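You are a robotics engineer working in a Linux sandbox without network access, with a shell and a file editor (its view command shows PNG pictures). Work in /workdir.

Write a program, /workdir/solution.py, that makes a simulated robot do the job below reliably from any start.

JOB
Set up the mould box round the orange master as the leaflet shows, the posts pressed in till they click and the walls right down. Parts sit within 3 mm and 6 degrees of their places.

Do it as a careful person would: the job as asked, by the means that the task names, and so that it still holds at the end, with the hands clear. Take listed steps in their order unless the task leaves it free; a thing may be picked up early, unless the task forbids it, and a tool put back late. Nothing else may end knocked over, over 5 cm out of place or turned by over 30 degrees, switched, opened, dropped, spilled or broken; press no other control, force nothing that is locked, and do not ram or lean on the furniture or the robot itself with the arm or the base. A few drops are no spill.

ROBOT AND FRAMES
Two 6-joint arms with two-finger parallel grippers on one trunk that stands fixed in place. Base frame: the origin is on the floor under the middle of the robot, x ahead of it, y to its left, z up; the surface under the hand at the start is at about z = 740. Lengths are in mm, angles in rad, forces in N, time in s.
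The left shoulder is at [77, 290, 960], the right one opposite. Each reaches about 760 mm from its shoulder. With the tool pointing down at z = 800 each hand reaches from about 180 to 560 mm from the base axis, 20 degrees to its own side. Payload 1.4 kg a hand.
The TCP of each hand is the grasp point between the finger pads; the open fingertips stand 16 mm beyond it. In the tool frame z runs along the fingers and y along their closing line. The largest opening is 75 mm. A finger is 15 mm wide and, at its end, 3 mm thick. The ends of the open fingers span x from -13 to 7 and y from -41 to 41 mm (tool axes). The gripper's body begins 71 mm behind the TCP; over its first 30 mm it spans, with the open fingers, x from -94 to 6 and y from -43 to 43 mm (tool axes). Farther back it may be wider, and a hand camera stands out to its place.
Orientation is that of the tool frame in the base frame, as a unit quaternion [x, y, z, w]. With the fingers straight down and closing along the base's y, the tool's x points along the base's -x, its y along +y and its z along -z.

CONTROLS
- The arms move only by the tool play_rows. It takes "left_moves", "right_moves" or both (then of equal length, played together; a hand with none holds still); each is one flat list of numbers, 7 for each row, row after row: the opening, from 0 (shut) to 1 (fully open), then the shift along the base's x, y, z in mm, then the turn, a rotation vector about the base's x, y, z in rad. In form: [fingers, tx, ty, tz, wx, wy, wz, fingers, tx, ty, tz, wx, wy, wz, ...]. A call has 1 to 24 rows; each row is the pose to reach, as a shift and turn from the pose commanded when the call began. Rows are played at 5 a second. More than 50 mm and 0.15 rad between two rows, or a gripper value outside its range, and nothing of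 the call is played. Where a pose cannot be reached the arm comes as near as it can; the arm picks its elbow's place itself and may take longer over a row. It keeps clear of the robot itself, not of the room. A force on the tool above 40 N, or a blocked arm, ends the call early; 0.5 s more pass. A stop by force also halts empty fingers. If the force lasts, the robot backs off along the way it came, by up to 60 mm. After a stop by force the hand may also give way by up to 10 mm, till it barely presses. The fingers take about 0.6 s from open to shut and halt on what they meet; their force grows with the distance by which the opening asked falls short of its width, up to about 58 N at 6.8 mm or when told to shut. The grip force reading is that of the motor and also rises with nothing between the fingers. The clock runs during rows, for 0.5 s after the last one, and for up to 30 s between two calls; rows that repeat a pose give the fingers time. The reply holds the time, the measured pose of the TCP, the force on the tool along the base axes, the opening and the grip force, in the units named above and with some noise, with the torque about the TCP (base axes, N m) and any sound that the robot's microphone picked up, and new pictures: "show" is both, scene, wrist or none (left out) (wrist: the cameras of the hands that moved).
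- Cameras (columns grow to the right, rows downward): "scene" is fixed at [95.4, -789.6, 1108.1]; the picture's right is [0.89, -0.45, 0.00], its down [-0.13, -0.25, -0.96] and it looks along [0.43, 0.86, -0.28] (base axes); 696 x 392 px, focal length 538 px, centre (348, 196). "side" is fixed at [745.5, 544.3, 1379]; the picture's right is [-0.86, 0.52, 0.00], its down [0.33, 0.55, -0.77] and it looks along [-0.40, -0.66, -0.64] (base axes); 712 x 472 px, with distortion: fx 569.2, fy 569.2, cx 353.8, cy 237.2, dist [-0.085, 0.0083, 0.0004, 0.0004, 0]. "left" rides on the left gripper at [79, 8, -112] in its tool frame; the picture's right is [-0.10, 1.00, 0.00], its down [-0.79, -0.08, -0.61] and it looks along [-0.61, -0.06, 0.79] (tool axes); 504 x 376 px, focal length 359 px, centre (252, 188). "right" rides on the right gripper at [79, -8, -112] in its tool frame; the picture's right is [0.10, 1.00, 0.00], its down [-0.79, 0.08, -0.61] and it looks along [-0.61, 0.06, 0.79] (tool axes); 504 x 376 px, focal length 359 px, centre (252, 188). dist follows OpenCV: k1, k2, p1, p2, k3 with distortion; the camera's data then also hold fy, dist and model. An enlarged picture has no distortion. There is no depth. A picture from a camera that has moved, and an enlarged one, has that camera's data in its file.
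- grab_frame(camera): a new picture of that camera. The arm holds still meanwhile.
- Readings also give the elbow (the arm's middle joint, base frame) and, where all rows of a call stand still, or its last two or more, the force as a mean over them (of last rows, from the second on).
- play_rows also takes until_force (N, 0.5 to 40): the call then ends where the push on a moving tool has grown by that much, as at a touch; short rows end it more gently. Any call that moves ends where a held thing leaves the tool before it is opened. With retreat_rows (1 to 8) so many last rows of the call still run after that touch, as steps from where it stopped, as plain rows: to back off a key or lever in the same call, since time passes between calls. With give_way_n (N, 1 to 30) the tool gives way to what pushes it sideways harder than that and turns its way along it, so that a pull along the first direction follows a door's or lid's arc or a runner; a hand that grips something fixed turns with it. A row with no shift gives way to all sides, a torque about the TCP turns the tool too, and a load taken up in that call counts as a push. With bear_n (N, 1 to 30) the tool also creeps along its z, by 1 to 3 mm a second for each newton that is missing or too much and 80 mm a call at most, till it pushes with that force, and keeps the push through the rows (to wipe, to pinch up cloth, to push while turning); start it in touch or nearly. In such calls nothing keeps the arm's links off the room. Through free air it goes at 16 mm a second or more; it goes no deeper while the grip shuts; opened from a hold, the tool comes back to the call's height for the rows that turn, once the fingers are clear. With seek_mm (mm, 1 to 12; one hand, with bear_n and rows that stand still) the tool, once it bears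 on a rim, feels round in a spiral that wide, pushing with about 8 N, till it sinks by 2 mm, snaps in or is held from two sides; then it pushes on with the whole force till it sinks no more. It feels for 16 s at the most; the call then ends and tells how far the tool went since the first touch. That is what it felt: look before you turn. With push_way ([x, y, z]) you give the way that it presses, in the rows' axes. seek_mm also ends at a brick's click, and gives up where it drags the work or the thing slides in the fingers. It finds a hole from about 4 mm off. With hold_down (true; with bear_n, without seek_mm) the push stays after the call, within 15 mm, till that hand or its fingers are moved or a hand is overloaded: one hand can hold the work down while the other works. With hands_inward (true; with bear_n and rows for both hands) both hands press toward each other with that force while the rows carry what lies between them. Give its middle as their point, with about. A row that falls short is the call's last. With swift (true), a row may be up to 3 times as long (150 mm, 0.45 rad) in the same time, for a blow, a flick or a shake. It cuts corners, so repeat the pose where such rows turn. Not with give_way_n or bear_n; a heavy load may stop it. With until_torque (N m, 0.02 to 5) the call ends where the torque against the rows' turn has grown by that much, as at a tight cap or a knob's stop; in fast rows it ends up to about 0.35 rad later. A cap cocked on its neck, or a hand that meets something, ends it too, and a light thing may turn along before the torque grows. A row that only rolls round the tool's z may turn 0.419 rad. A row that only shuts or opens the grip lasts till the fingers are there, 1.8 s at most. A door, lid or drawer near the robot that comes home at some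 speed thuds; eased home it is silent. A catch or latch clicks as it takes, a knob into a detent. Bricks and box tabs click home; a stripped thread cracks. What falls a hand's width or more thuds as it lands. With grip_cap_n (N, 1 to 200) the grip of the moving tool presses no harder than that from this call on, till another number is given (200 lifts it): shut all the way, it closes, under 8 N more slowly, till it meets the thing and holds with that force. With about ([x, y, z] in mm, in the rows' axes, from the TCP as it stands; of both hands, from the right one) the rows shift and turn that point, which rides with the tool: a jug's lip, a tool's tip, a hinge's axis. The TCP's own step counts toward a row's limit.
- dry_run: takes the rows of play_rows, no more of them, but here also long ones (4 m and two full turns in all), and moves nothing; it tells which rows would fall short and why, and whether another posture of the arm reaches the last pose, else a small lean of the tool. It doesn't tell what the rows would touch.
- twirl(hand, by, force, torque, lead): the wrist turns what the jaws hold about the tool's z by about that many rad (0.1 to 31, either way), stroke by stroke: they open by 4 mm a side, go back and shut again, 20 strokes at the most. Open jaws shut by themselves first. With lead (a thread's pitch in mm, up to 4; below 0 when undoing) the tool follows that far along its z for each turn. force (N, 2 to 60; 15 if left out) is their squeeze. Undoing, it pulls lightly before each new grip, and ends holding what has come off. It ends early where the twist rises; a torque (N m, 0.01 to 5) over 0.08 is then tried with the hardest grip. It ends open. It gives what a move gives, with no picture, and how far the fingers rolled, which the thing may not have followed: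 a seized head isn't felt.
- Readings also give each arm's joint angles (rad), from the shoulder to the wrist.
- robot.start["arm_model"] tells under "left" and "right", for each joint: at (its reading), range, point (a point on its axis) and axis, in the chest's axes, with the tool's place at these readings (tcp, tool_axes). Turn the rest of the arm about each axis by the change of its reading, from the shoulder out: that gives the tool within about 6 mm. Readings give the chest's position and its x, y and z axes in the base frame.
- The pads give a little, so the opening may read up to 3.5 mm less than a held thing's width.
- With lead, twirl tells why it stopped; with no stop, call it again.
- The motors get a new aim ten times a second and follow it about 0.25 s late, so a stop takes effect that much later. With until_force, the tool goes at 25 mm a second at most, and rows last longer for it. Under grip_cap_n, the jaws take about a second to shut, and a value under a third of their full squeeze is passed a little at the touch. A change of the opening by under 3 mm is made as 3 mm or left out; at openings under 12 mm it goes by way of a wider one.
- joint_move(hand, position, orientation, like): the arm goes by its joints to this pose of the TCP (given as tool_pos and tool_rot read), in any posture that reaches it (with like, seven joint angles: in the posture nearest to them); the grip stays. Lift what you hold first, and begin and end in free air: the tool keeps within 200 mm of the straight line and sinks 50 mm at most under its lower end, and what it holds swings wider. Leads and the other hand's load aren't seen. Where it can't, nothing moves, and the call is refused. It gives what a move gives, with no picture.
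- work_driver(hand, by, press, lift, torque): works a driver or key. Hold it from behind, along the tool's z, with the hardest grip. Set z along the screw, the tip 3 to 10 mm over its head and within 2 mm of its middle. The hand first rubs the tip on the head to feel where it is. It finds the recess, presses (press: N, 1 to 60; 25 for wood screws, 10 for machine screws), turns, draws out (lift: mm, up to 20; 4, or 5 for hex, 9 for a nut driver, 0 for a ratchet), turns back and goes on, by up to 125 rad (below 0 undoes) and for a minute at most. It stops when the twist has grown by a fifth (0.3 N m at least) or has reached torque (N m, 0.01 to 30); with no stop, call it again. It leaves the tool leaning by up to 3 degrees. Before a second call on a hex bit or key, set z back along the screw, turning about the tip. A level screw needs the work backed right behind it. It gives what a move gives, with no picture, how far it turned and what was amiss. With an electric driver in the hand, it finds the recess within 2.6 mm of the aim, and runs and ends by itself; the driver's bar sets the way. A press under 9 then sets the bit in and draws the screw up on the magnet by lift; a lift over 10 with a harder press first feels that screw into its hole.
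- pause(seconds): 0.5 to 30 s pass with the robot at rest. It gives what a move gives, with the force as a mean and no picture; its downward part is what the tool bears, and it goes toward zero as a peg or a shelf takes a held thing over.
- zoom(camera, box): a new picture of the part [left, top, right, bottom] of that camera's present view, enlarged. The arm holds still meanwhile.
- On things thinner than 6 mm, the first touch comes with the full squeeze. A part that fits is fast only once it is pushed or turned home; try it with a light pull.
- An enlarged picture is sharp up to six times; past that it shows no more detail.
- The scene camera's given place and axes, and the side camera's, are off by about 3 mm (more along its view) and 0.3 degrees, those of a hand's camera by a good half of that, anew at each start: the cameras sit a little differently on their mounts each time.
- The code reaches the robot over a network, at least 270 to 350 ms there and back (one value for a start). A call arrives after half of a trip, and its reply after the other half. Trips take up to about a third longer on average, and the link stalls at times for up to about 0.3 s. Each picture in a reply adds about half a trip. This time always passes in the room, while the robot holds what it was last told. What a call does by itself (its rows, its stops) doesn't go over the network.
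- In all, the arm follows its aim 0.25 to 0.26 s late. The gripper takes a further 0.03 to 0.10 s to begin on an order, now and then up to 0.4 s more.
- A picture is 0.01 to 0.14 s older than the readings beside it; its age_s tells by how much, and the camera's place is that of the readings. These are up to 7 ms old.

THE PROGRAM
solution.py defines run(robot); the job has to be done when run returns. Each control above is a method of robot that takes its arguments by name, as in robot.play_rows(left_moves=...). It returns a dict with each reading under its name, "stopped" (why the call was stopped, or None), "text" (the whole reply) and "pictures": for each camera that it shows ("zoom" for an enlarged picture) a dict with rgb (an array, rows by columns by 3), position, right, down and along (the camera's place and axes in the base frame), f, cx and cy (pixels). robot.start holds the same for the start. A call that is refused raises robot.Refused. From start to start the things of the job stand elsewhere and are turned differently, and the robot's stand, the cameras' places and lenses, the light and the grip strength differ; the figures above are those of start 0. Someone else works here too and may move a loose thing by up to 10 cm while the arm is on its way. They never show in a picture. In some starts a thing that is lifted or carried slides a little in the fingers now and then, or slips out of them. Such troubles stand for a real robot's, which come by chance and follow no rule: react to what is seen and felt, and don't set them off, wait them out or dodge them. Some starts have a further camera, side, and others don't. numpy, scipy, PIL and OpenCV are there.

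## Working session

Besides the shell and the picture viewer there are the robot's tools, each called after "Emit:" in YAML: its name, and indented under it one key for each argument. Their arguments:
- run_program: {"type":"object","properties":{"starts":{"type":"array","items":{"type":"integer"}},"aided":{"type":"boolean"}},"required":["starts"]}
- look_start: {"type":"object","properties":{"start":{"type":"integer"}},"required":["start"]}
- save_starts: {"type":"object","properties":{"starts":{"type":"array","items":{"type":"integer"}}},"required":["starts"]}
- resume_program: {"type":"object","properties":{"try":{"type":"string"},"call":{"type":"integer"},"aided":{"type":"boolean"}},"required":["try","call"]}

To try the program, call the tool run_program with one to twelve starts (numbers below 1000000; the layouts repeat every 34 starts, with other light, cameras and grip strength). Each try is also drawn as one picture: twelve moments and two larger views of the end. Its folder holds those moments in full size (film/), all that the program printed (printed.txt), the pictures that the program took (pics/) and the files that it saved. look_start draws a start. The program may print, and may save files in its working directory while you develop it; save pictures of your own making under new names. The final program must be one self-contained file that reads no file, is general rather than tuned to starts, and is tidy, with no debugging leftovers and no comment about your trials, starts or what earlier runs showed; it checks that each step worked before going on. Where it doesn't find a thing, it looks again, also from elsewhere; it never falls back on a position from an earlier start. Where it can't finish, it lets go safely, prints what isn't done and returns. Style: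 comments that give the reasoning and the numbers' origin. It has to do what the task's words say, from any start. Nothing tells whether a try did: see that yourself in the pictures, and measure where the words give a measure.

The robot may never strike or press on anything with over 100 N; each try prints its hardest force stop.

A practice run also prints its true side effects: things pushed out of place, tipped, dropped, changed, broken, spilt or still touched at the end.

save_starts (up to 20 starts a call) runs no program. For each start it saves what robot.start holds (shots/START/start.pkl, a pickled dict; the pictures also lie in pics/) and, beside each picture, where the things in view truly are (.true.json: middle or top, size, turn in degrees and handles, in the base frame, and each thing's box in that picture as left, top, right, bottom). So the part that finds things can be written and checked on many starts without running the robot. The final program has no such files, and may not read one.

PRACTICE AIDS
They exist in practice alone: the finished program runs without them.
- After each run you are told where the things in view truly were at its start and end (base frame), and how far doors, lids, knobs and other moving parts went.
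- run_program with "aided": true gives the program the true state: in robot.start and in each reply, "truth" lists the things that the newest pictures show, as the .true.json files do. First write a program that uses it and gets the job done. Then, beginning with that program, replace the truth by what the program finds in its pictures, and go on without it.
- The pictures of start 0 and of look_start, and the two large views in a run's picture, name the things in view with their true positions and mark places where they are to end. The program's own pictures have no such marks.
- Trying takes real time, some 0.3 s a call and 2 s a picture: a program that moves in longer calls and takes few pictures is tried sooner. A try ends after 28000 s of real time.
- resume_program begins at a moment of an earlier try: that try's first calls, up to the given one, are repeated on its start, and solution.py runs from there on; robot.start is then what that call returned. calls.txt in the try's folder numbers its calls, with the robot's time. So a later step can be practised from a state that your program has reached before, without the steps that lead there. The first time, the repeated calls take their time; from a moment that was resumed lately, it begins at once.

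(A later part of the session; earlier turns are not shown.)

```bash
cd /workdir; cat src/f_arm.py src/dev_log.py
```

```text
# ---------------------------------------------------------------- moving an arm

class Trouble(Exception):
    """A move didn't go as planned; the job looks again and makes a new plan."""


class Moved(Trouble):
    """The things aren't as they were last seen, and have to be found anew."""


class Arm:
    """One arm. Its commands are kept as joint angles, since friction and give are the joints' own."""
    # Measured on the robot. A sliding joint stops LAG short of its aim, give or take SCATTER.
    LAG = np.array([0.26, 0.78, 0.45, 0.36, 0.36, 0.32]) * DEG
    SCATTER = np.array([0.12, 0.25, 0.3, 0.2, 0.15, 0.15]) * DEG
    STIFFNESS = np.array([75, 75, 75, 11, 11, 11]) * 1000.0        # N mm per rad that the aim lies off
    GAINS = np.array([-0.55, 0, -0.5, -0.9, -0.2, 0]) * DEG     # play and sag, see Kinematics.errors

    def __init__(self, robot, side):
        self.robot, self.side = robot, side
        self.motors = Kinematics(robot.start, side)                 # as the robot reckons
        self.true = Kinematics(robot.start, side, self.GAINS)       # with the errors that the pictures show
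        self.solve = self.true.inverse
        self.held, self.in_hand, self.snapped = None, None, False
        self.shunned = []           # tool poses at which something has gone wrong
        # Where it waits: beside the robot and high up, out of the other arm's way.
        outward = np.sign(self.true.origin[1])
        self.berth = self.solve(pose(rot_z(0.5 * outward) @ np.diag([-1.0, 1, -1]), [290, 440 * outward, 960]))[0][0]
        self.read(robot.start)
        self.aim, self.aim_known, self.opening = self.q, False, 75.0
        self.lens = View(robot.start["pictures"][side])
        read_tool = pose(Rotation.from_quat(robot.start[side + "_tool_rot"]).as_matrix(), robot.start[side + "_tool_pos"])
        self.given_mount = self.mount = inv(read_tool) @ self.lens.pose

    def read(self, reply):
        self.q = np.array(reply[self.side + "_joint angles"])[Kinematics.USED]
        self.width = reply[self.side + "_gripper_width"]
        self.snapped |= "snap" in reply.get("text", "")

    @property
    def tool(self):
        return self.true.forward(self.q)

    @property
    def part(self):
        return self.tool @ self.in_hand

    def play(self, aims, **options):
        """Plays joint aims, one a row; steps over the limit for a row are split."""
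        rows = []
        low = self.motors.low.copy()
        low[2] = Kinematics.LEAST_BEND - np.arctan2(*Kinematics.FORE) + np.pi / 2 - 0.03
        aims = np.clip(aims, low + 0.005, self.motors.high - 0.005)
        for a, b in zip([self.aim, *aims], aims):
            shift, turn = gap(self.motors.forward(a), self.motors.forward(b))
            n = 1 + int(max(np.linalg.norm(shift) / 46, np.linalg.norm(turn) / 0.14))
            rows += list(np.linspace(a, b, n + 1)[1:])
        for first in range(0, len(rows), 24):
            start, some = self.motors.forward(self.aim), rows[first:first + 24]
            moves = [float(v) for T in self.motors.chain(some)[0] for v in np.r_[self.opening / 75, np.r_[gap(start, T)]]]
            reply = self.robot.play_rows(**{self.side + "_moves": moves}, **options)
            self.read(reply)
            if reply["stopped"]:
                # The robot has set its own aim near where the arm stands.
                self.aim, self.aim_known = self.q, False
            else:
                self.aim = some[-1]
            # The thinnest part reads 3.8 mm.
            if self.held and self.width < 2:
                thing = self.let_go()
                thing.astray = True
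                raise Moved("the %s slipped out" % thing.kind.name)
            if reply["stopped"]:
                raise Trouble("the %s arm stopped: %s" % (self.side, reply["stopped"]))

    def let_go(self):
        """Leaves the held thing on the books where it is now."""
        thing, self.held.T, self.held = self.held, self.part, None
        return thing

    def take_aim(self):
        """In free air: rows are relative to the robot's aim, which only joint_move sets outright."""
        T = self.motors.forward(self.aim)
        try:
            self.read(self.robot.joint_move(hand=self.side, position=T[:3, 3].tolist(),
                                            orientation=Rotation.from_matrix(T[:3, :3]).as_quat().tolist(),
                                            like=np.insert(self.aim, 2, 0).tolist()))
            self.aim_known = True
        except self.robot.Refused:
            pass

    def leaning(self, point, force):
        """How far the aims must lie beyond the joints for a point of the hand to bear down with this force.

        The robot calls an arm blocked if a joint lies 0.16 rad off its aim. A slanting push spares a slanting wrist.
        """
        forces = np.array([(x, y, -force) for x in range(-8, 9) for y in range(-8, 9)])
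        leans = forces @ self.true.jacobian(self.q, point)[:3] / self.STIFFNESS
        return leans[np.argmin(np.hypot(*forces[:, :2].T) + 300 * np.maximum(np.abs(leans).max(1) - 0.125, 0))]

    def follow(self, path, step=40.0, lean=np.zeros(6)):
        """Goes along joint angles (n, 6) at about `step` mm a row, each aim led by its joint's lag."""
        path = np.vstack([self.q, path])
        tools = self.true.chain(path)[0]
        turns = np.linalg.norm(np.diff(path, axis=0), axis=1)
        way = np.r_[0, np.cumsum(np.maximum(np.linalg.norm(np.diff(tools[:, :3, 3], axis=0), axis=1), 300 * turns) + 1e-6)]
        n = int(np.ceil(way[-1] / step)) + 2
        speed = np.minimum(np.minimum(np.arange(n) + 1, n - np.arange(n)), 3.0)
        stops = np.r_[0, np.cumsum(speed)] * way[-1] / speed.sum()
        rows = np.stack([np.interp(stops, way, joint) for joint in path.T], 1)
        aims, lead, turned = [], np.zeros(6), rows[0]
        for row in rows[1:]:
            # A joint that has hardly anywhere to go is left sticking where it is.
            going = np.abs(row - turned) > 0.15 * DEG
            lead, turned = np.where(going, np.sign(row - turned) * self.LAG, lead), np.where(going, row, turned)
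            aims.append(row + lead + lean)
        self.play(aims + aims[-1:] * 2)         # the arm needs 0.9 s to come to rest

    def line(self, start, end):
        """Joint angles along the straight way between two tool poses."""
        return self.solve([between(start, end, s) for s in np.linspace(0, 1, 9)[1:]])[0]

    def straight(self, goal, step=20.0, **options):
        self.follow(self.line(self.tool, goal), step, **options)

    def rise(self, height, step=20.0):
        self.straight(shifted(self.tool, height * UP), step)

    def lowest(self, tools):
        """How high the hand and what it holds are at their lowest, over the table or the robot's platform."""
        points = np.vstack(hand_solids(self.opening) + ([apply(self.in_hand, self.held.kind.corners)] if self.held else []))
        world = points @ tools[:, :3, :3].transpose(0, 2, 1) + tools[:, None, :3, 3]
        return (world[:, :, 2] - 70 * np.clip((195 - world[:, :, 0]) / 20, 0, 1)).min(1)

    def lifted(self, q, height):
        """The same postures, raised as far as needed to clear a height; at full reach they come inward."""
        tools = self.true.chain(q)[0]
        for _ in range(3):
            tools[:, 2, 3] += np.maximum(height - self.lowest(self.true.chain(q)[0]), 0)
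            q = self.solve(tools)[0]
        return q

    def clear_of(self, height, step=12.0):
        """Straight up till the hand and what it holds are over a height."""
        self.straight(self.true.forward(self.lifted(self.q, height)), step)

    def travel(self, goal, height):
        """Up to a height that clears the things, across by the joints, and down to the goal."""
        if not self.aim_known:
            self.clear_of(height, 20)
            self.take_aim()
        across = self.lifted(np.linspace(*self.lifted(np.vstack([self.q, self.solve(goal)[0]]), height), 25), height)
        first, last = self.true.chain(across[[0, -1]])[0]
        self.follow(np.vstack([self.line(self.tool, first), across, self.line(last, goal)]))
        self.aim_known &= np.abs(self.aim - self.q).max() < 2.5 * DEG

    def nudge(self, errors, held_still=()):
        """One small move that makes errors(q) least; a joint that moves lands a little off, so few are moved."""
        now = errors(self.q)
        slopes = np.stack([(errors(self.q + 1e-3 * e) - now) / 1e-3 for e in np.eye(6)], 1)
        best, least = np.zeros(6), np.inf
        for moved in np.array(list(product((False, True), repeat=6))[1:]):
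            if not moved[list(held_still)].any():
                A = slopes[:, moved]
                turn = np.linalg.solve(A.T @ A + np.eye(moved.sum()) / (6 * DEG) ** 2, -A.T @ now)
                cost = ((now + A @ turn) ** 2).sum() + ((A * self.SCATTER[moved]) ** 2).sum()
                if cost < least:
                    best, least = np.zeros(6), cost
                    best[moved] = turn
        aim = self.q + best + np.sign(best) * self.LAG
        # A joint that stuck though it was asked the same way before is asked a little harder.
        stuck = np.sign(best) * (self.aim - aim) > -0.1 * DEG
        self.play([np.where(stuck & (best != 0), self.aim + np.sign(best) * 0.15 * DEG, aim)] * 3)

    def settle(self, errors, tries):
        """Nudges till no error is over 1; tells whether that was reached."""
        for _ in range(tries):
            if np.abs(errors(self.q)).max() < 1:
                return True
            self.robot.note("nudge", errors(self.q))  #DEV
            self.nudge(errors)
        return np.abs(errors(self.q)).max() < 1

    def sunk(self, q, point, depth):
        """The joint angles at which the shoulder alone has lowered a point (tool axes) by `depth`."""
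        rate = self.true.jacobian(q, apply(self.true.forward(q), point))[2, 1]
        return q - np.eye(6)[1] * depth / rate

    def sink(self, point, depth):
        """Lowers by the shoulder alone: the other joints stick, so the way is an arc that is known exactly."""
        goal = self.aim.copy()
        goal[1] = self.sunk(self.q, point, depth)[1] + self.LAG[1]
        self.play([*np.linspace(self.aim, goal, 6)[1:], goal, goal])

    def relax(self):
        """Takes the aim back to where the arm stands, so that it won't jump when the fingers open."""
        self.play([*np.linspace(self.aim, self.q, 4)[1:], self.q])

    def grip(self, opening, **options):
        self.opening = opening
        self.play([self.aim], **options)

    def aimed(self, target, azimuth, slant, distance, roll=0.0):
        """Tool pose that shows the target clear of the fingers, in the middle of the picture's upper half."""
        ray = unit(self.mount[:3, :3] @ [0, -0.24, 1])
        R = rot_z(azimuth) @ rot([0, np.arcsin(-ray[0]) - slant * DEG, 0]) @ np.diag([-1.0, 1, -1]) @ rot(roll * DEG * ray)
        return pose(R, target - R @ (self.mount[:3, 3] + distance * ray))

    def facing(self, height, target, distance, turn=0.0, slant=0.0, roll=0.0):
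        """Tool pose within reach that shows the target, with the hand above a height (None if there is none).

        It looks `turn` degrees aside from the shoulder's line, from at least that distance and `slant` off the vertical.
        """
        azimuth = np.arctan2(*(target - self.true.origin)[1::-1]) + turn * DEG
        for steep, back in sorted(product(np.arange(slant, 70, 5), range(0, 200, 20)), key=lambda way: way[0] + way[1] / 5):
            T = self.aimed(target, azimuth, steep, distance + back, roll)
            if self.solve(T)[1][0] > 0.05 and self.lowest(T[None])[0] > height:
                return T
        return None

    def body(self, q):
        """Balls (middles, radii) that hold the arm and its hand in each of these postures."""
        tools, joints, _ = self.true.chain(q)
        links = np.concatenate([np.linspace(joints[:, k], joints[:, k + 1], 7) for k in (1, 2, 3)]).reshape(-1, 3)
        hand = np.vstack([apply(T, hand_points(75)[0][::25]) for T in tools])
        return np.vstack([links, hand]), np.r_[np.full(len(links), 60.0), np.full(len(hand), 12.0)]

    def sees(self, tools, points):
        """For each tool pose the share of the points that lie in the camera's picture; a grazing sight counts less."""
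        cameras = tools @ self.mount
        rays = points - cameras[:, None, :3, 3]
        steep = np.clip(-2 * unit(rays)[:, :, 2], 0, 1) ** 2
        return (self.lens.inside(self.lens.pixels(rays @ cameras[:, :3, :3]), 8) * steep).mean(1)

    def view(self, picture):
        """The picture, with the camera where it truly is."""
        view = View(picture)
        view.q = self.motors.inverse(view.pose @ inv(self.given_mount))[0][0]
        view.tool = self.true.forward(view.q)
        view.side = self.side  #DEV
        view.pose = view.tool @ self.mount
        # The fingers recede behind their pads, so a thin wall shows between them to its far end.
        view.covers = [(hand_shape(round(max(self.width + 1, 9))), view.tool, 0.0 if self.held else 1.5)]
        return view

    def picture(self):
        return self.view(self.robot.grab_frame(camera=self.side)["pictures"][self.side])

    def zoom(self, points, most=4.0):
        """An enlarged picture that holds the points, as far as the camera sees them."""
        self.lens.pose, size = self.tool @ self.mount, self.lens.size
        pixels = np.clip(self.lens.project(points), 0, size)
        share = np.clip(((np.ptp(pixels, axis=0) + 24) / size).max(), 1 / most, 1)
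        if share > 0.85:
            return self.picture()
        corner = np.clip((pixels.min(0) + pixels.max(0) - share * size) / 2, 0, (1 - share) * size)
        box = [int(v) for v in (*corner, *(corner + share * size))]
        return self.view(self.robot.zoom(camera=self.side, box=box)["pictures"]["zoom"])

    def find_mount(self, view):
        """The open fingers show how far the camera sits from its given place. Tells whether they did."""
        view.covers = []
        T, support = fit([(view, [])], finger_edges(), view.tool, (2, 2, 2, 0.15, 0.15, 0.15), 5, view.tool[:3, :3])
        if support > 0.6:
            self.mount = pose(None, -(inv(view.tool) @ T)[:3, 3]) @ self.mount
        return support > 0.6

# ---------------------------------------------------------------- development only
import pickle, hashlib, time as _time, traceback, signal, threading, os, sys
WALL_LIMIT = globals().get("WALL_LIMIT", 600)
CPU_GAP_LIMIT = 200
def _strip(r):
    out = dict(r)
    out["pictures"] = {c: dict(p, rgb=hashlib.md5(np.ascontiguousarray(p["rgb"]).tobytes()).hexdigest()) for c, p in (r.get("pictures") or {}).items()}
    return out
class Watchdog(BaseException):
    pass
class Logged:
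    def __init__(self, robot):
        self.r = robot; self.start = robot.start; self.Refused = robot.Refused
        self.log = [("start", {}, _strip(robot.start))]
        self.notes = []; self.t0 = _time.time(); self.cpu = _time.process_time(); self.wait = {}
    def note(self, *a):
        self.notes.append((len(self.log) - 1,) + a)
    def __getattr__(self, name):
        f = getattr(self.r, name)
        def call(**kw):
            t = _time.time()
            if t - self.t0 > WALL_LIMIT: raise Watchdog("wall limit")
            try:
                r = f(**kw)
            except self.Refused as e:
                self.log.append((name, kw, {"refused": str(e)})); raise
            finally:
                self.cpu = _time.process_time()
            w = self.wait.setdefault(name, [0, 0.0]); w[0] += 1; w[1] = round(w[1] + _time.time() - t, 1)
            self.log.append((name, kw, _strip(r)))
            return r
        return call
    def save(self):
        pickle.dump({"log": self.log, "notes": self.notes}, open("log.pkl", "wb"))
_run = run
def run(robot):
    global LOG
    L = LOG = Logged(robot)
    t0 = _time.process_time()
    done = threading.Event(); main = threading.main_thread().ident
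    def guard():
        while not done.wait(5):
            if _time.process_time() - L.cpu > CPU_GAP_LIMIT or _time.time() - L.t0 > WALL_LIMIT + 90:
                print("WATCHDOG"); traceback.print_stack(sys._current_frames()[main], file=sys.stdout); L.save(); sys.stdout.flush(); os._exit(1)
    threading.Thread(target=guard, daemon=True).start()
    try:
        _run(L)
    except Watchdog as e:
        print("WATCHDOG", e)
    finally:
        done.set(); L.save()
        print("cpu %.0f s, wall %.0f s, %d calls" % (_time.process_time() - t0, _time.time() - L.t0, len(L.log) - 1), L.wait)
```

```bash
cd /workdir; cat src/g_scene.py
```

```text
# ---------------------------------------------------------------- knowing where things are

COUNTS = {kind: len(places) for kind, places in STEPS}
# Places to look at, each a hand's picture apart: a first round, and a second one between them.
FIRST_LOOKS = [(x, y) for y, xs in ((130, (330, 490, 650)), (350, (650, 490, 330)), (-50, (330, 490, 650)), (-250, (650, 490, 330))) for x in xs]
SECOND_LOOKS = [(x, y) for y in (460, 240, 40, -150, -350) for x in (260, 410, 570, 720)]
FLOOR = np.array([(x, y, TABLE) for x in range(150, 720, 6) for y in range(-380, 550, 6)])


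def like_turn(kind, T, near):
    """Of the poses that look the same as T, the one nearest to another."""
    if kind.round:
        return nudged(pose(near[:3, :3], T[:3, 3]), np.zeros(3), turn_between(near[:3, 2], T[:3, 2]))
    return max(T @ kind.turns, key=lambda U: (U[:3, :3] * near[:3, :3]).sum())


def farthest(kind, A, B):
    """How far (mm) the corner that moves most goes from one pose to the other."""
    return np.linalg.norm(apply(A, kind.corners) - apply(like_turn(kind, B, A), kind.corners), axis=1).max()


def levelled(kind, T):
    """The pose with its tilt taken out, if it is near one of the kind's ways to rest."""
    ups = [rest[2, :3] @ turn[:3, :3] for rest in kind.rests for turn in kind.turns]
    up = T[:3, :3] @ max(ups, key=lambda up: up @ T[2, :3])
    if up[2] < np.cos(8 * DEG):
        return T
    return nudged(T @ pose(None, kind.middle), np.zeros(3), np.cross(up, UP)) @ pose(None, -kind.middle)


def rested(thing, slabs):
    """Pictures put things up to 4 mm too low: the pose raised till it is free of the table and the slabs, if so little does it."""
    for up in np.arange(0, 6, 0.5):
        points = apply(thing.T, thing.kind.shape.points) + up * UP
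        if points[:, 2].min() > TABLE - 0.3 and all(slab.kind.bulk.distance(apply(inv(slab.T), points)).min() > 1 for slab in slabs):
            return shifted(thing.T, up * UP)
    return thing.T


class Scene:
    """The arms' cameras, and what they have shown of the things on the table."""

    def __init__(self, robot):
        self.robot = robot
        self.arms = [Arm(robot, "left"), Arm(robot, "right")]
        self.things, self.plate, self.wood = [], None, np.zeros(len(FLOOR), bool)
        self.working, self.parked, self.watcher = self.arms[0], None, None

    def partner(self, arm):
        return self.arms[arm is self.arms[0]]

    def others(self, *some):
        return [thing for thing in self.things if thing not in some]

    def built(self):
        return [thing for thing in self.things if thing.place is not None]

    def height(self):
        """A height at which the hand clears everything; a post in its holder is the tallest loose thing."""
        resting = self.others(*[arm.held for arm in self.arms])
        return max([TABLE + 76] + [apply(thing.T, thing.kind.corners)[:, 2].max() for thing in resting]) + 28

    def park(self, arm):
        if self.parked is not arm:
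            arm.travel(arm.true.forward(arm.berth), self.height())
        self.parked, self.watcher = arm, None

    def travel(self, arm, goal):
        self.park(self.partner(arm))
        self.working = arm
        arm.travel(goal, self.height())

    def post_watcher(self, arm, shape, T, tools):
        """Brings the idle arm's camera to where it sees a shape at T from another side than the working arm's does.

        It keeps 50 mm clear of the working arm, as that stands and at the given tool poses.
        """
        other, middle = self.partner(arm), apply(T, shape.points.mean(0))
        target, own = (middle + self.plate.middle) / 2, unit((middle - (tools[0] @ arm.mount)[:3, 3])[:2])
        poses = np.array([other.aimed(target, azimuth * DEG, slant, distance)
                          for azimuth in range(-135, 136, 15) for slant in (30, 43, 56) for distance in (330, 390, 450, 510)])
        q, margin = other.solve(poses)
        postures = np.vstack([arm.q, arm.solve(tools)[0]])
        covers = [(hand_shape(round(arm.width)), tools[0], 3.0), *[(thing.kind.shape, thing.T, 0.0) for thing in self.built()]]
        merits = np.zeros(len(poses))
        for i in np.flatnonzero((margin > 0.05) & (other.lowest(poses) > self.height())):
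            other.lens.pose = poses[i] @ other.mount
            ray = middle - other.lens.pose[:3, 3]
            merits[i] = shown(other.lens, shape, T, covers) * (0.3 + abs(own[0] * ray[1] - own[1] * ray[0]) / np.linalg.norm(ray)) / np.linalg.norm(ray)
        for i in np.argsort(-merits)[:np.count_nonzero(merits)]:
            if spacing(arm, postures, other, np.linspace(other.q, q[i], 4)[1:]) > 50:
                self.parked = None
                other.travel(poses[i], self.height())
                self.watcher = other
                return

    def turn_to(self, arm, target, *how):
        """Brings the arm's camera to bear on a point; tells whether the arm can do so."""
        goal = arm.facing(self.height() - 20, np.asarray(target, float), *how)
        if goal is not None:
            if not arm.held:
                arm.opening = 75.0
            self.travel(arm, goal)
        return goal is not None

    def nearer_arm(self, point):
        return min(self.arms, key=lambda arm: np.linalg.norm(arm.true.origin[:2] - point[:2]) - 120 * (arm is self.working))

    def covers(self, view, *but):
        """What may hide something in this view, the other hand included; the margins allow for the doubt about its place."""
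        hands = [(hand_shape(round(arm.width + 1)), arm.tool, 3.0) for arm in self.arms if np.linalg.norm((arm.tool @ arm.mount - view.pose)[:3, 3]) > 50]
        held = [(arm.held.kind.shape, arm.part, 2.0) for arm in self.arms if arm.held and arm.held not in but]
        return hands + held + [(thing.kind.shape, thing.T, 1.0) for thing in self.others(*but, *[arm.held for arm in self.arms])
                               if view.inside(view.project(thing.middle), -view.f / 3)]

    def set_plate(self, T):
        self.plate.T = T
        for thing in self.built():
            thing.T = T @ thing.place

    # ------------------------------------------------------------ the arms' own errors

    def spot_plate(self, view, centre, radius):
        """The plate's pose in a wide picture whose camera may be some degrees off, or None."""
        fits = [fit([(view, [])], PLATE.shape, T, (20, 20, 12, 3, 3, 4), reach)
                for score, T in search(view, PLATE, centre, radius, 5.0, 3) if score > 0.3 for reach in (16, 8)]
        T, support = max(fits, key=lambda found: found[1], default=(None, 0))
        self.robot.note("spot", support, T)  #DEV
        return T if support > 0.45 else None

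    def calibrate(self):
        """Sees the plate from seven postures of each arm and finds the joints' errors that make them agree."""
        for arm in self.arms:
            if not arm.find_mount(arm.view(self.robot.start["pictures"][arm.side])):
                arm.grip(75.0)
                arm.find_mount(arm.picture())
        for _ in range(3):
            sightings, T = [], None
            for x, y in sorted(FIRST_LOOKS + SECOND_LOOKS + [(450, 0)], key=lambda at: np.hypot(at[0] - 450, at[1]))[:12]:
                arm = self.nearer_arm(np.array([x, y + 1]))
                if T is None and self.turn_to(arm, [x, y, TABLE], 400, 0, 15):
                    T = self.spot_plate(arm.picture(), np.array([x, y]), 220)
            if T is None:
                continue
            for arm in self.arms:
                for how in ((290, 0, 25, 0), (250, 35, 35, 15), (250, -35, 35, -15), (260, 0, 52, 0),
                            (250, 0, 15, 60), (250, 0, 15, -60), (330, 0, 35, 0)):
                    if self.turn_to(arm, [*T[:2, 3], TABLE + PLATE_TOP], *how):
                        view = arm.picture()
                        seen = self.spot_plate(view, T[:2, 3], 140)
                        if seen is not None:
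                            sightings.append((arm, view.q, inv(view.pose) @ seen))
                            self.agree(sightings)
                            T = arm.true.forward(view.q) @ arm.mount @ sightings[-1][2]
            if all(sum(arm is s[0] for s in sightings) >= 4 for arm in self.arms):
                T, misses = self.agree(sightings)
                print("cal", len(sightings), misses.max().round(1), [(a.true.offsets / DEG).round(1) for a in self.arms])  #DEV
                # The joints' play leaves about 1 mm; far more means that the plate was moved meanwhile.
                if np.sort(misses)[-2] < 4:
                    self.plate = Thing(PLATE, T)
                    self.things.append(self.plate)
                    return
        raise Trouble("the base plate wasn't found")

    def agree(self, sightings):
        """Sets the joints' offsets; gives the plate's pose and how far (mm) each sighting misses it."""
        def seen():
            return [arm.true.forward(q) @ arm.mount @ T for arm, q, T in sightings]

        def plate(x):
            return pose(rot_z(x[14] * DEG), [x[12], x[13], TABLE])

        def misses(x):
            for arm, offsets in zip(self.arms, x[:12].reshape(2, 6)):
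                arm.true.set_offsets(offsets * DEG)
            # A turn counts as it would at 300 mm; the plate looks the same turned by half a turn.
            gaps = [np.r_[gap(plate(x), T @ PLATE.turns[int(T[:3, 0] @ plate(x)[:3, 0] < 0)])] for T in seen()]
            return np.r_[(gaps * np.array([1, 1, 1, 300, 300, 300])).ravel(), x[:12] / np.tile([0.8, 0.6, 0.7, 2, 2, 2.5], 2)]

        last = seen()[-1]
        first = np.r_[np.zeros(12), last[:2, 3], np.arctan2(last[1, 0], last[0, 0]) / DEG]
        x = least_squares(misses, first, loss="soft_l1", max_nfev=40).x
        return plate(x), np.sqrt((misses(x)[:-12].reshape(-1, 6) ** 2).mean(1))

    # ------------------------------------------------------------ the plate

    def assembly(self, *but):
        shape = Shape()
        for thing in [self.plate, *self.built()]:
            if thing not in but:
                shape.join(thing.kind.shape, inv(self.plate.T) @ thing.T)
        return shape

    def see_plate(self, view, reach, *but):
        """The pose of the plate, with what is built on it, as this view has it; None if it isn't about where it was."""
        shape, last = self.assembly(*but), self.plate.T
        covers = self.covers(view, self.plate, *[thing for thing in self.built() if thing not in but])
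        spread = (reach, reach, 3, 0.7, 0.7, 1.5)
        T, support = best_fit([(view, covers)], shape, last, [], spread, reach)
        if support < 0.5:
            turned = [last @ pose(rot_z(a * DEG)) for a in (-2, 0, 2)]
            T, support = best_fit([(view, covers)], shape, last, sweep(view, shape, turned, lattice(reach + 4, reach + 4, 4), covers), spread, reach)
        self.robot.note("plate", view.side, support, self.plate.T, T, view.tool, [(t.kind.name, t.place) for t in self.built() if t not in but])  #DEV
        return T if support > 0.38 else None

    def find_plate(self):
        """Faces the plate with an empty hand; someone may have moved it by up to 10 cm."""
        for arm, turn in product([self.watcher or self.working, self.partner(self.watcher or self.working)], (0, 35, -35)):
            if not arm.held and self.turn_to(arm, self.plate.middle, 300, turn, 20):
                view = arm.picture()
                T = self.see_plate(view, 8)
                if T is None:
                    T = self.spot_plate(view, self.plate.middle, 150)
                if T is not None:
                    return self.set_plate(like_turn(PLATE, pose(rot_z(np.arctan2(T[1, 0], T[0, 0])), [*T[:2, 3], TABLE]), self.plate.T))
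        raise Trouble("the base plate isn't seen")

    # ------------------------------------------------------------ the parts

    def examine(self, arm, kind, starts, but=()):
        """Fits a thing that lies about at one of these poses in an enlarged picture.

        Gives its pose, and how well the edges bear it out (None if it is hidden).
        """
        view = arm.zoom(apply(starts[0], kind.corners))
        covers, spread = self.covers(view, *but), (5, 5, 2, 1.5, 1.5, 4)
        if shown(view, kind.shape, starts[0], covers) < 0.2:
            return starts[0], None
        fits = [fit([(view, covers)], kind.shape, start, spread, reach) for start in starts for reach in (5, 2.5)]
        if 0.15 < max(support for _, support in fits) < 0.65:
            fits += [fit([(view, covers)], kind.shape, shifted(start, step * way), spread, 3)
                     for start in starts[:2] for way in view.pose[:3, :2].T for step in (-4.5, 4.5)]
        self.robot.note("examine", arm.side, kind.name, starts[0], fits, view.tool)  #DEV
        return max(fits, key=lambda found: found[1])

    def taken(self, kind, T, but=()):
        """Whether a known thing is where this one is supposed to be; holders do hold things."""
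        middle = apply(T, kind.middle)
        return kind in COUNTS and any(np.linalg.norm(thing.middle - middle) < 18 if thing.kind is kind else
                                      thing.kind.shape.distance(apply(inv(thing.T), middle[None]))[0] < 0 for thing in self.others(*but))

    def missing(self, kind):
        return max(COUNTS[kind] - sum(thing.kind is kind for thing in self.things), 0)

    def free_places(self, kind):
        done = [thing.place for thing in self.built() if thing.kind is kind and thing.home]
        return np.array([place for place in dict(STEPS)[kind] if not any(np.allclose(place[:2, 3], T[:2, 3]) for T in done)])

    def sighted(self, arm, view, kind, centre, radius, but=()):
        """What the arm's present view shows of a kind, besides the known things, as (merit, pose), best first."""
        found = []
        for score, T in search(view, kind, centre, radius, 2.8):
            reach = min(np.linalg.norm(apply(T, kind.middle) - other.true.origin) for other in self.arms)
            if score > 0.4 and reach < 760 and not self.taken(kind, T, but) and len(found) <= COUNTS.get(kind, 0):
                T, support = self.examine(arm, kind, [T, *end_for_end(kind, T)[::2]] if T[2, 2] < 0.5 else [T], but)
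                self.robot.note("cand", arm.side, kind.name, score, support or 0, T)  #DEV
                if support and support > 0.4:
                    found.append((score * support, levelled(kind, T)))
        return sorted(found, key=lambda entry: -entry[0])

    def confirm(self, arm, kind, T, but=()):
        """Looks from another side, where a picture or a shadow no longer fits. Gives the thing, or None."""
        middle = apply(T, kind.middle)
        for turn in (40, -40, 0):
            if self.turn_to(arm, middle, 240, turn, 25):
                for merit, again in self.sighted(arm, arm.picture(), kind, middle, 16, but)[:1]:
                    self.robot.note("confirm", kind.name, merit, np.linalg.norm(apply(again, kind.middle) - middle), again)  #DEV
                    if merit > 0.28 and np.linalg.norm(apply(again, kind.middle) - middle) < 10:
                        return Thing(kind, again, merit)
                if turn < 0:
                    break
        return None

    def survey(self, looks, kinds, holders):
        """Looks at places for parts of these kinds; notes what looks like holders, and where bare wood shows."""
        for x, y, turn in looks:
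            arm = self.arms[0] if y > 20 else self.arms[1]
            if self.turn_to(arm, [x, y, TABLE], 340, turn, 5):
                view, centre = arm.picture(), np.array([x, y])
                pixels = view.project(FLOOR)
                self.wood |= view.inside(pixels) & (sample(view.clear(), pixels) > 0.5) & (np.abs(sample(view.tints(), pixels)) < [0.08, 0.15, 0.6]).all(1)
                for kind in holders:
                    for score, T in search(view, kind, centre, 300, 4.0, 3):
                        T, support = fit([(view, [])], kind.shape, T, (5, 5, 1, 0.7, 0.7, 5), 5)
                        holders[kind].append((score * support, T))
                found = [(*entry, kind) for kind in kinds for entry in self.sighted(arm, view, kind, centre, 260)]
                for merit, T, kind in sorted(found, key=lambda entry: -entry[0]):
                    # A picture in the leaflet may pass for a part, until a better one turns up.
                    weakest = min((thing for thing in self.things if thing.kind is kind), key=lambda thing: thing.merit, default=None)
                    if (self.missing(kind) or merit > weakest.merit - 0.1) and not self.taken(kind, T):
                        thing = self.confirm(arm, kind, T)
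                        if thing and not self.taken(kind, thing.T) and (self.missing(kind) or thing.merit > weakest.merit):
                            self.things = [*self.others(None if self.missing(kind) else weakest), thing]

    def bare(self, spot, radius):
        """Whether nothing unknown lies round a spot of the table."""
        return self.wood[np.hypot(*(FLOOR - spot)[:, :2].T) < radius].mean() > 0.92

    def find_holder(self, kind, candidates):
        """Wood on wood is easily mistaken, so the likeliest places of a holder are looked at from close by."""
        strangers = np.array([[*thing.middle[:2], TABLE + 10] for thing in self.things if thing.kind is not (POST if kind is POST_HOLDER else FUNNEL)])
        candidates = [(merit, T) for merit, T in candidates if kind.bulk.distance(apply(inv(T), strangers)).min() > 0]
        likeliest = [candidates[i][1] for i in apart(np.array([T[:2, 3] for _, T in candidates]), np.array([merit for merit, _ in candidates]), 4)]
        for T in likeliest:
            if self.turn_to(self.nearer_arm(T[:3, 3]), T[:3, 3], 260, 30, 10):
                for merit, found in self.sighted(self.working, self.working.picture(), kind, T[:3, 3], 16)[:1]:
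                    self.robot.note("confirm", kind.name, merit, 0, found)  #DEV
                    if merit > 0.3:
                        return [Thing(kind, found)]
        return [Thing(kind, T) for T in likeliest[:1]]

    def find_all(self):
        """Finds the loose parts anew, and the holders, which only have to be kept clear of."""
        before, holders = self.things, {POST_HOLDER: [], FUNNEL_HOLDER: []}
        self.things = [self.plate, *[thing for thing in before if thing.place is not None or thing.astray or thing is self.working.held]]
        self.wood[:] = False
        self.survey([(x, y, 0) for x, y in FIRST_LOOKS], [kind for kind in COUNTS if self.missing(kind)], holders)
        for x, y in SECOND_LOOKS:
            if any(map(self.missing, COUNTS)):
                self.survey([(x, y, 20)], [kind for kind in COUNTS if self.missing(kind)], holders)
        # The four walls stand in a row in their holder.
        rack = [thing for thing in before if thing.kind is WALL_HOLDER]
        walls = [thing for thing in self.others(*self.built()) if thing.kind in (WHITE, BLUE) and not thing.astray]
        if len(walls) == 4 and not rack:
            yaw = np.angle(sum((wall.T[0, 0] + 1j * wall.T[1, 0]) ** 2 for wall in walls)) / 2
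            rack = [Thing(WALL_HOLDER, pose(rot_z(yaw), [*np.mean([wall.middle for wall in walls], 0)[:2], TABLE]))]
        self.things += rack
        for kind, candidates in holders.items():
            self.things += self.find_holder(kind, candidates)
        for kind in [kind for kind in COUNTS for _ in range(self.missing(kind))]:
            last = next((thing.middle for thing in before if thing.kind is kind and not self.taken(kind, thing.T)), self.plate.middle)[:2]
            self.seek(kind, sorted([tuple(last), *FIRST_LOOKS, *SECOND_LOOKS], key=lambda at: np.linalg.norm(at - last)))
        for thing in self.things:
            self.wood |= thing.kind.bulk.distance(apply(inv(thing.T), FLOOR + 10 * UP)) < 12
        self.robot.note("things", [(t.kind.name, t.T) for t in self.things])  #DEV

    # ------------------------------------------------------------ parts that have fallen

    def look_round(self, arms, target):
        """Pictures of a place from three sides for each arm; where it is on the plate, that puts the cameras' places right."""
        views = []
        for arm, (turn, slant) in product(arms, ((40, 35), (0, 10), (-40, 35))):
            if self.turn_to(arm, target, 240, turn, slant):
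                views.append(arm.picture())
                T = self.see_plate(views[-1], 8) if np.hypot(*(target - self.plate.middle)[:2]) < 90 else None
                if T is not None:
                    views[-1].move(self.plate.T @ inv(T))
        return views

    def lodge(self, thing, clicked=False):
        """Counts a part as built in if it sits in a free place, and as home if it is right down. Tells whether it sits."""
        for place in self.free_places(thing.kind):
            place = inv(self.plate.T) @ like_turn(thing.kind, self.plate.T @ place, thing.T)
            shift, turn = gap(self.plate.T @ place, thing.T)
            if np.hypot(*shift[:2]) < 3 and shift[2] < thing.kind.inside and np.linalg.norm(turn) < 6 * DEG:
                thing.home, thing.astray = clicked if thing.kind is POST else shift[2] < 2, False
                thing.place = place if thing.home else shifted(place, max(shift[2], 0) * UP)
                thing.T = self.plate.T @ thing.place
                return True
        return False

    def seek(self, kind, looks):
        """Looks at places in turn for a part that may lie anyhow, and adds it to the things. Tells whether it was found."""
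        def screened(view):
            view.covers += [(thing.kind.shape, thing.T, 1.0) for thing in self.things if thing.kind is kind and thing is not self.working.held]
            return view

        tried = []
        for at in np.array(looks):
            arm = self.nearer_arm(at)
            if self.turn_to(arm, [*at, TABLE], 320, 0, 5):
                for score, T in search(screened(arm.picture()), kind, at, 200, 4.0, 4, kind.falls()):
                    middle = apply(T, kind.middle)
                    self.robot.note("fallen?", kind.name, score, middle)  #DEV
                    if score > 0.42 and len(tried) < 8 and all(np.hypot(*(middle - other)[:2]) > 30 for other in tried):
                        tried.append(middle)
                        T, merit = locate([(screened(view), self.covers(view)) for view in self.look_round([arm], middle)], kind, middle)
                        self.robot.note("fallen", kind.name, merit, T)  #DEV
                        if merit > 0.4 and not self.taken(kind, T):
                            # A white wall is the same upside down.
                            self.things.append(Thing(kind, end_for_end(kind, T)[0] if kind is WHITE and T[2, 2] < 0 else T))
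                            self.things[-1].astray = not self.lodge(self.things[-1])
                            return True
        return False

    def find_strays(self):
        """Seeks the parts that may have fallen, round where they were last. Tells whether there were some, and all were found."""
        strays = [thing for thing in self.things if thing.astray and thing is not self.working.held]
        self.things = self.others(*strays)
        return bool(strays) and all([self.seek(thing.kind, thing.middle[:2] + [(0, 0), (70, 50), (-70, 50), (0, -90)]) for thing in strays])
```

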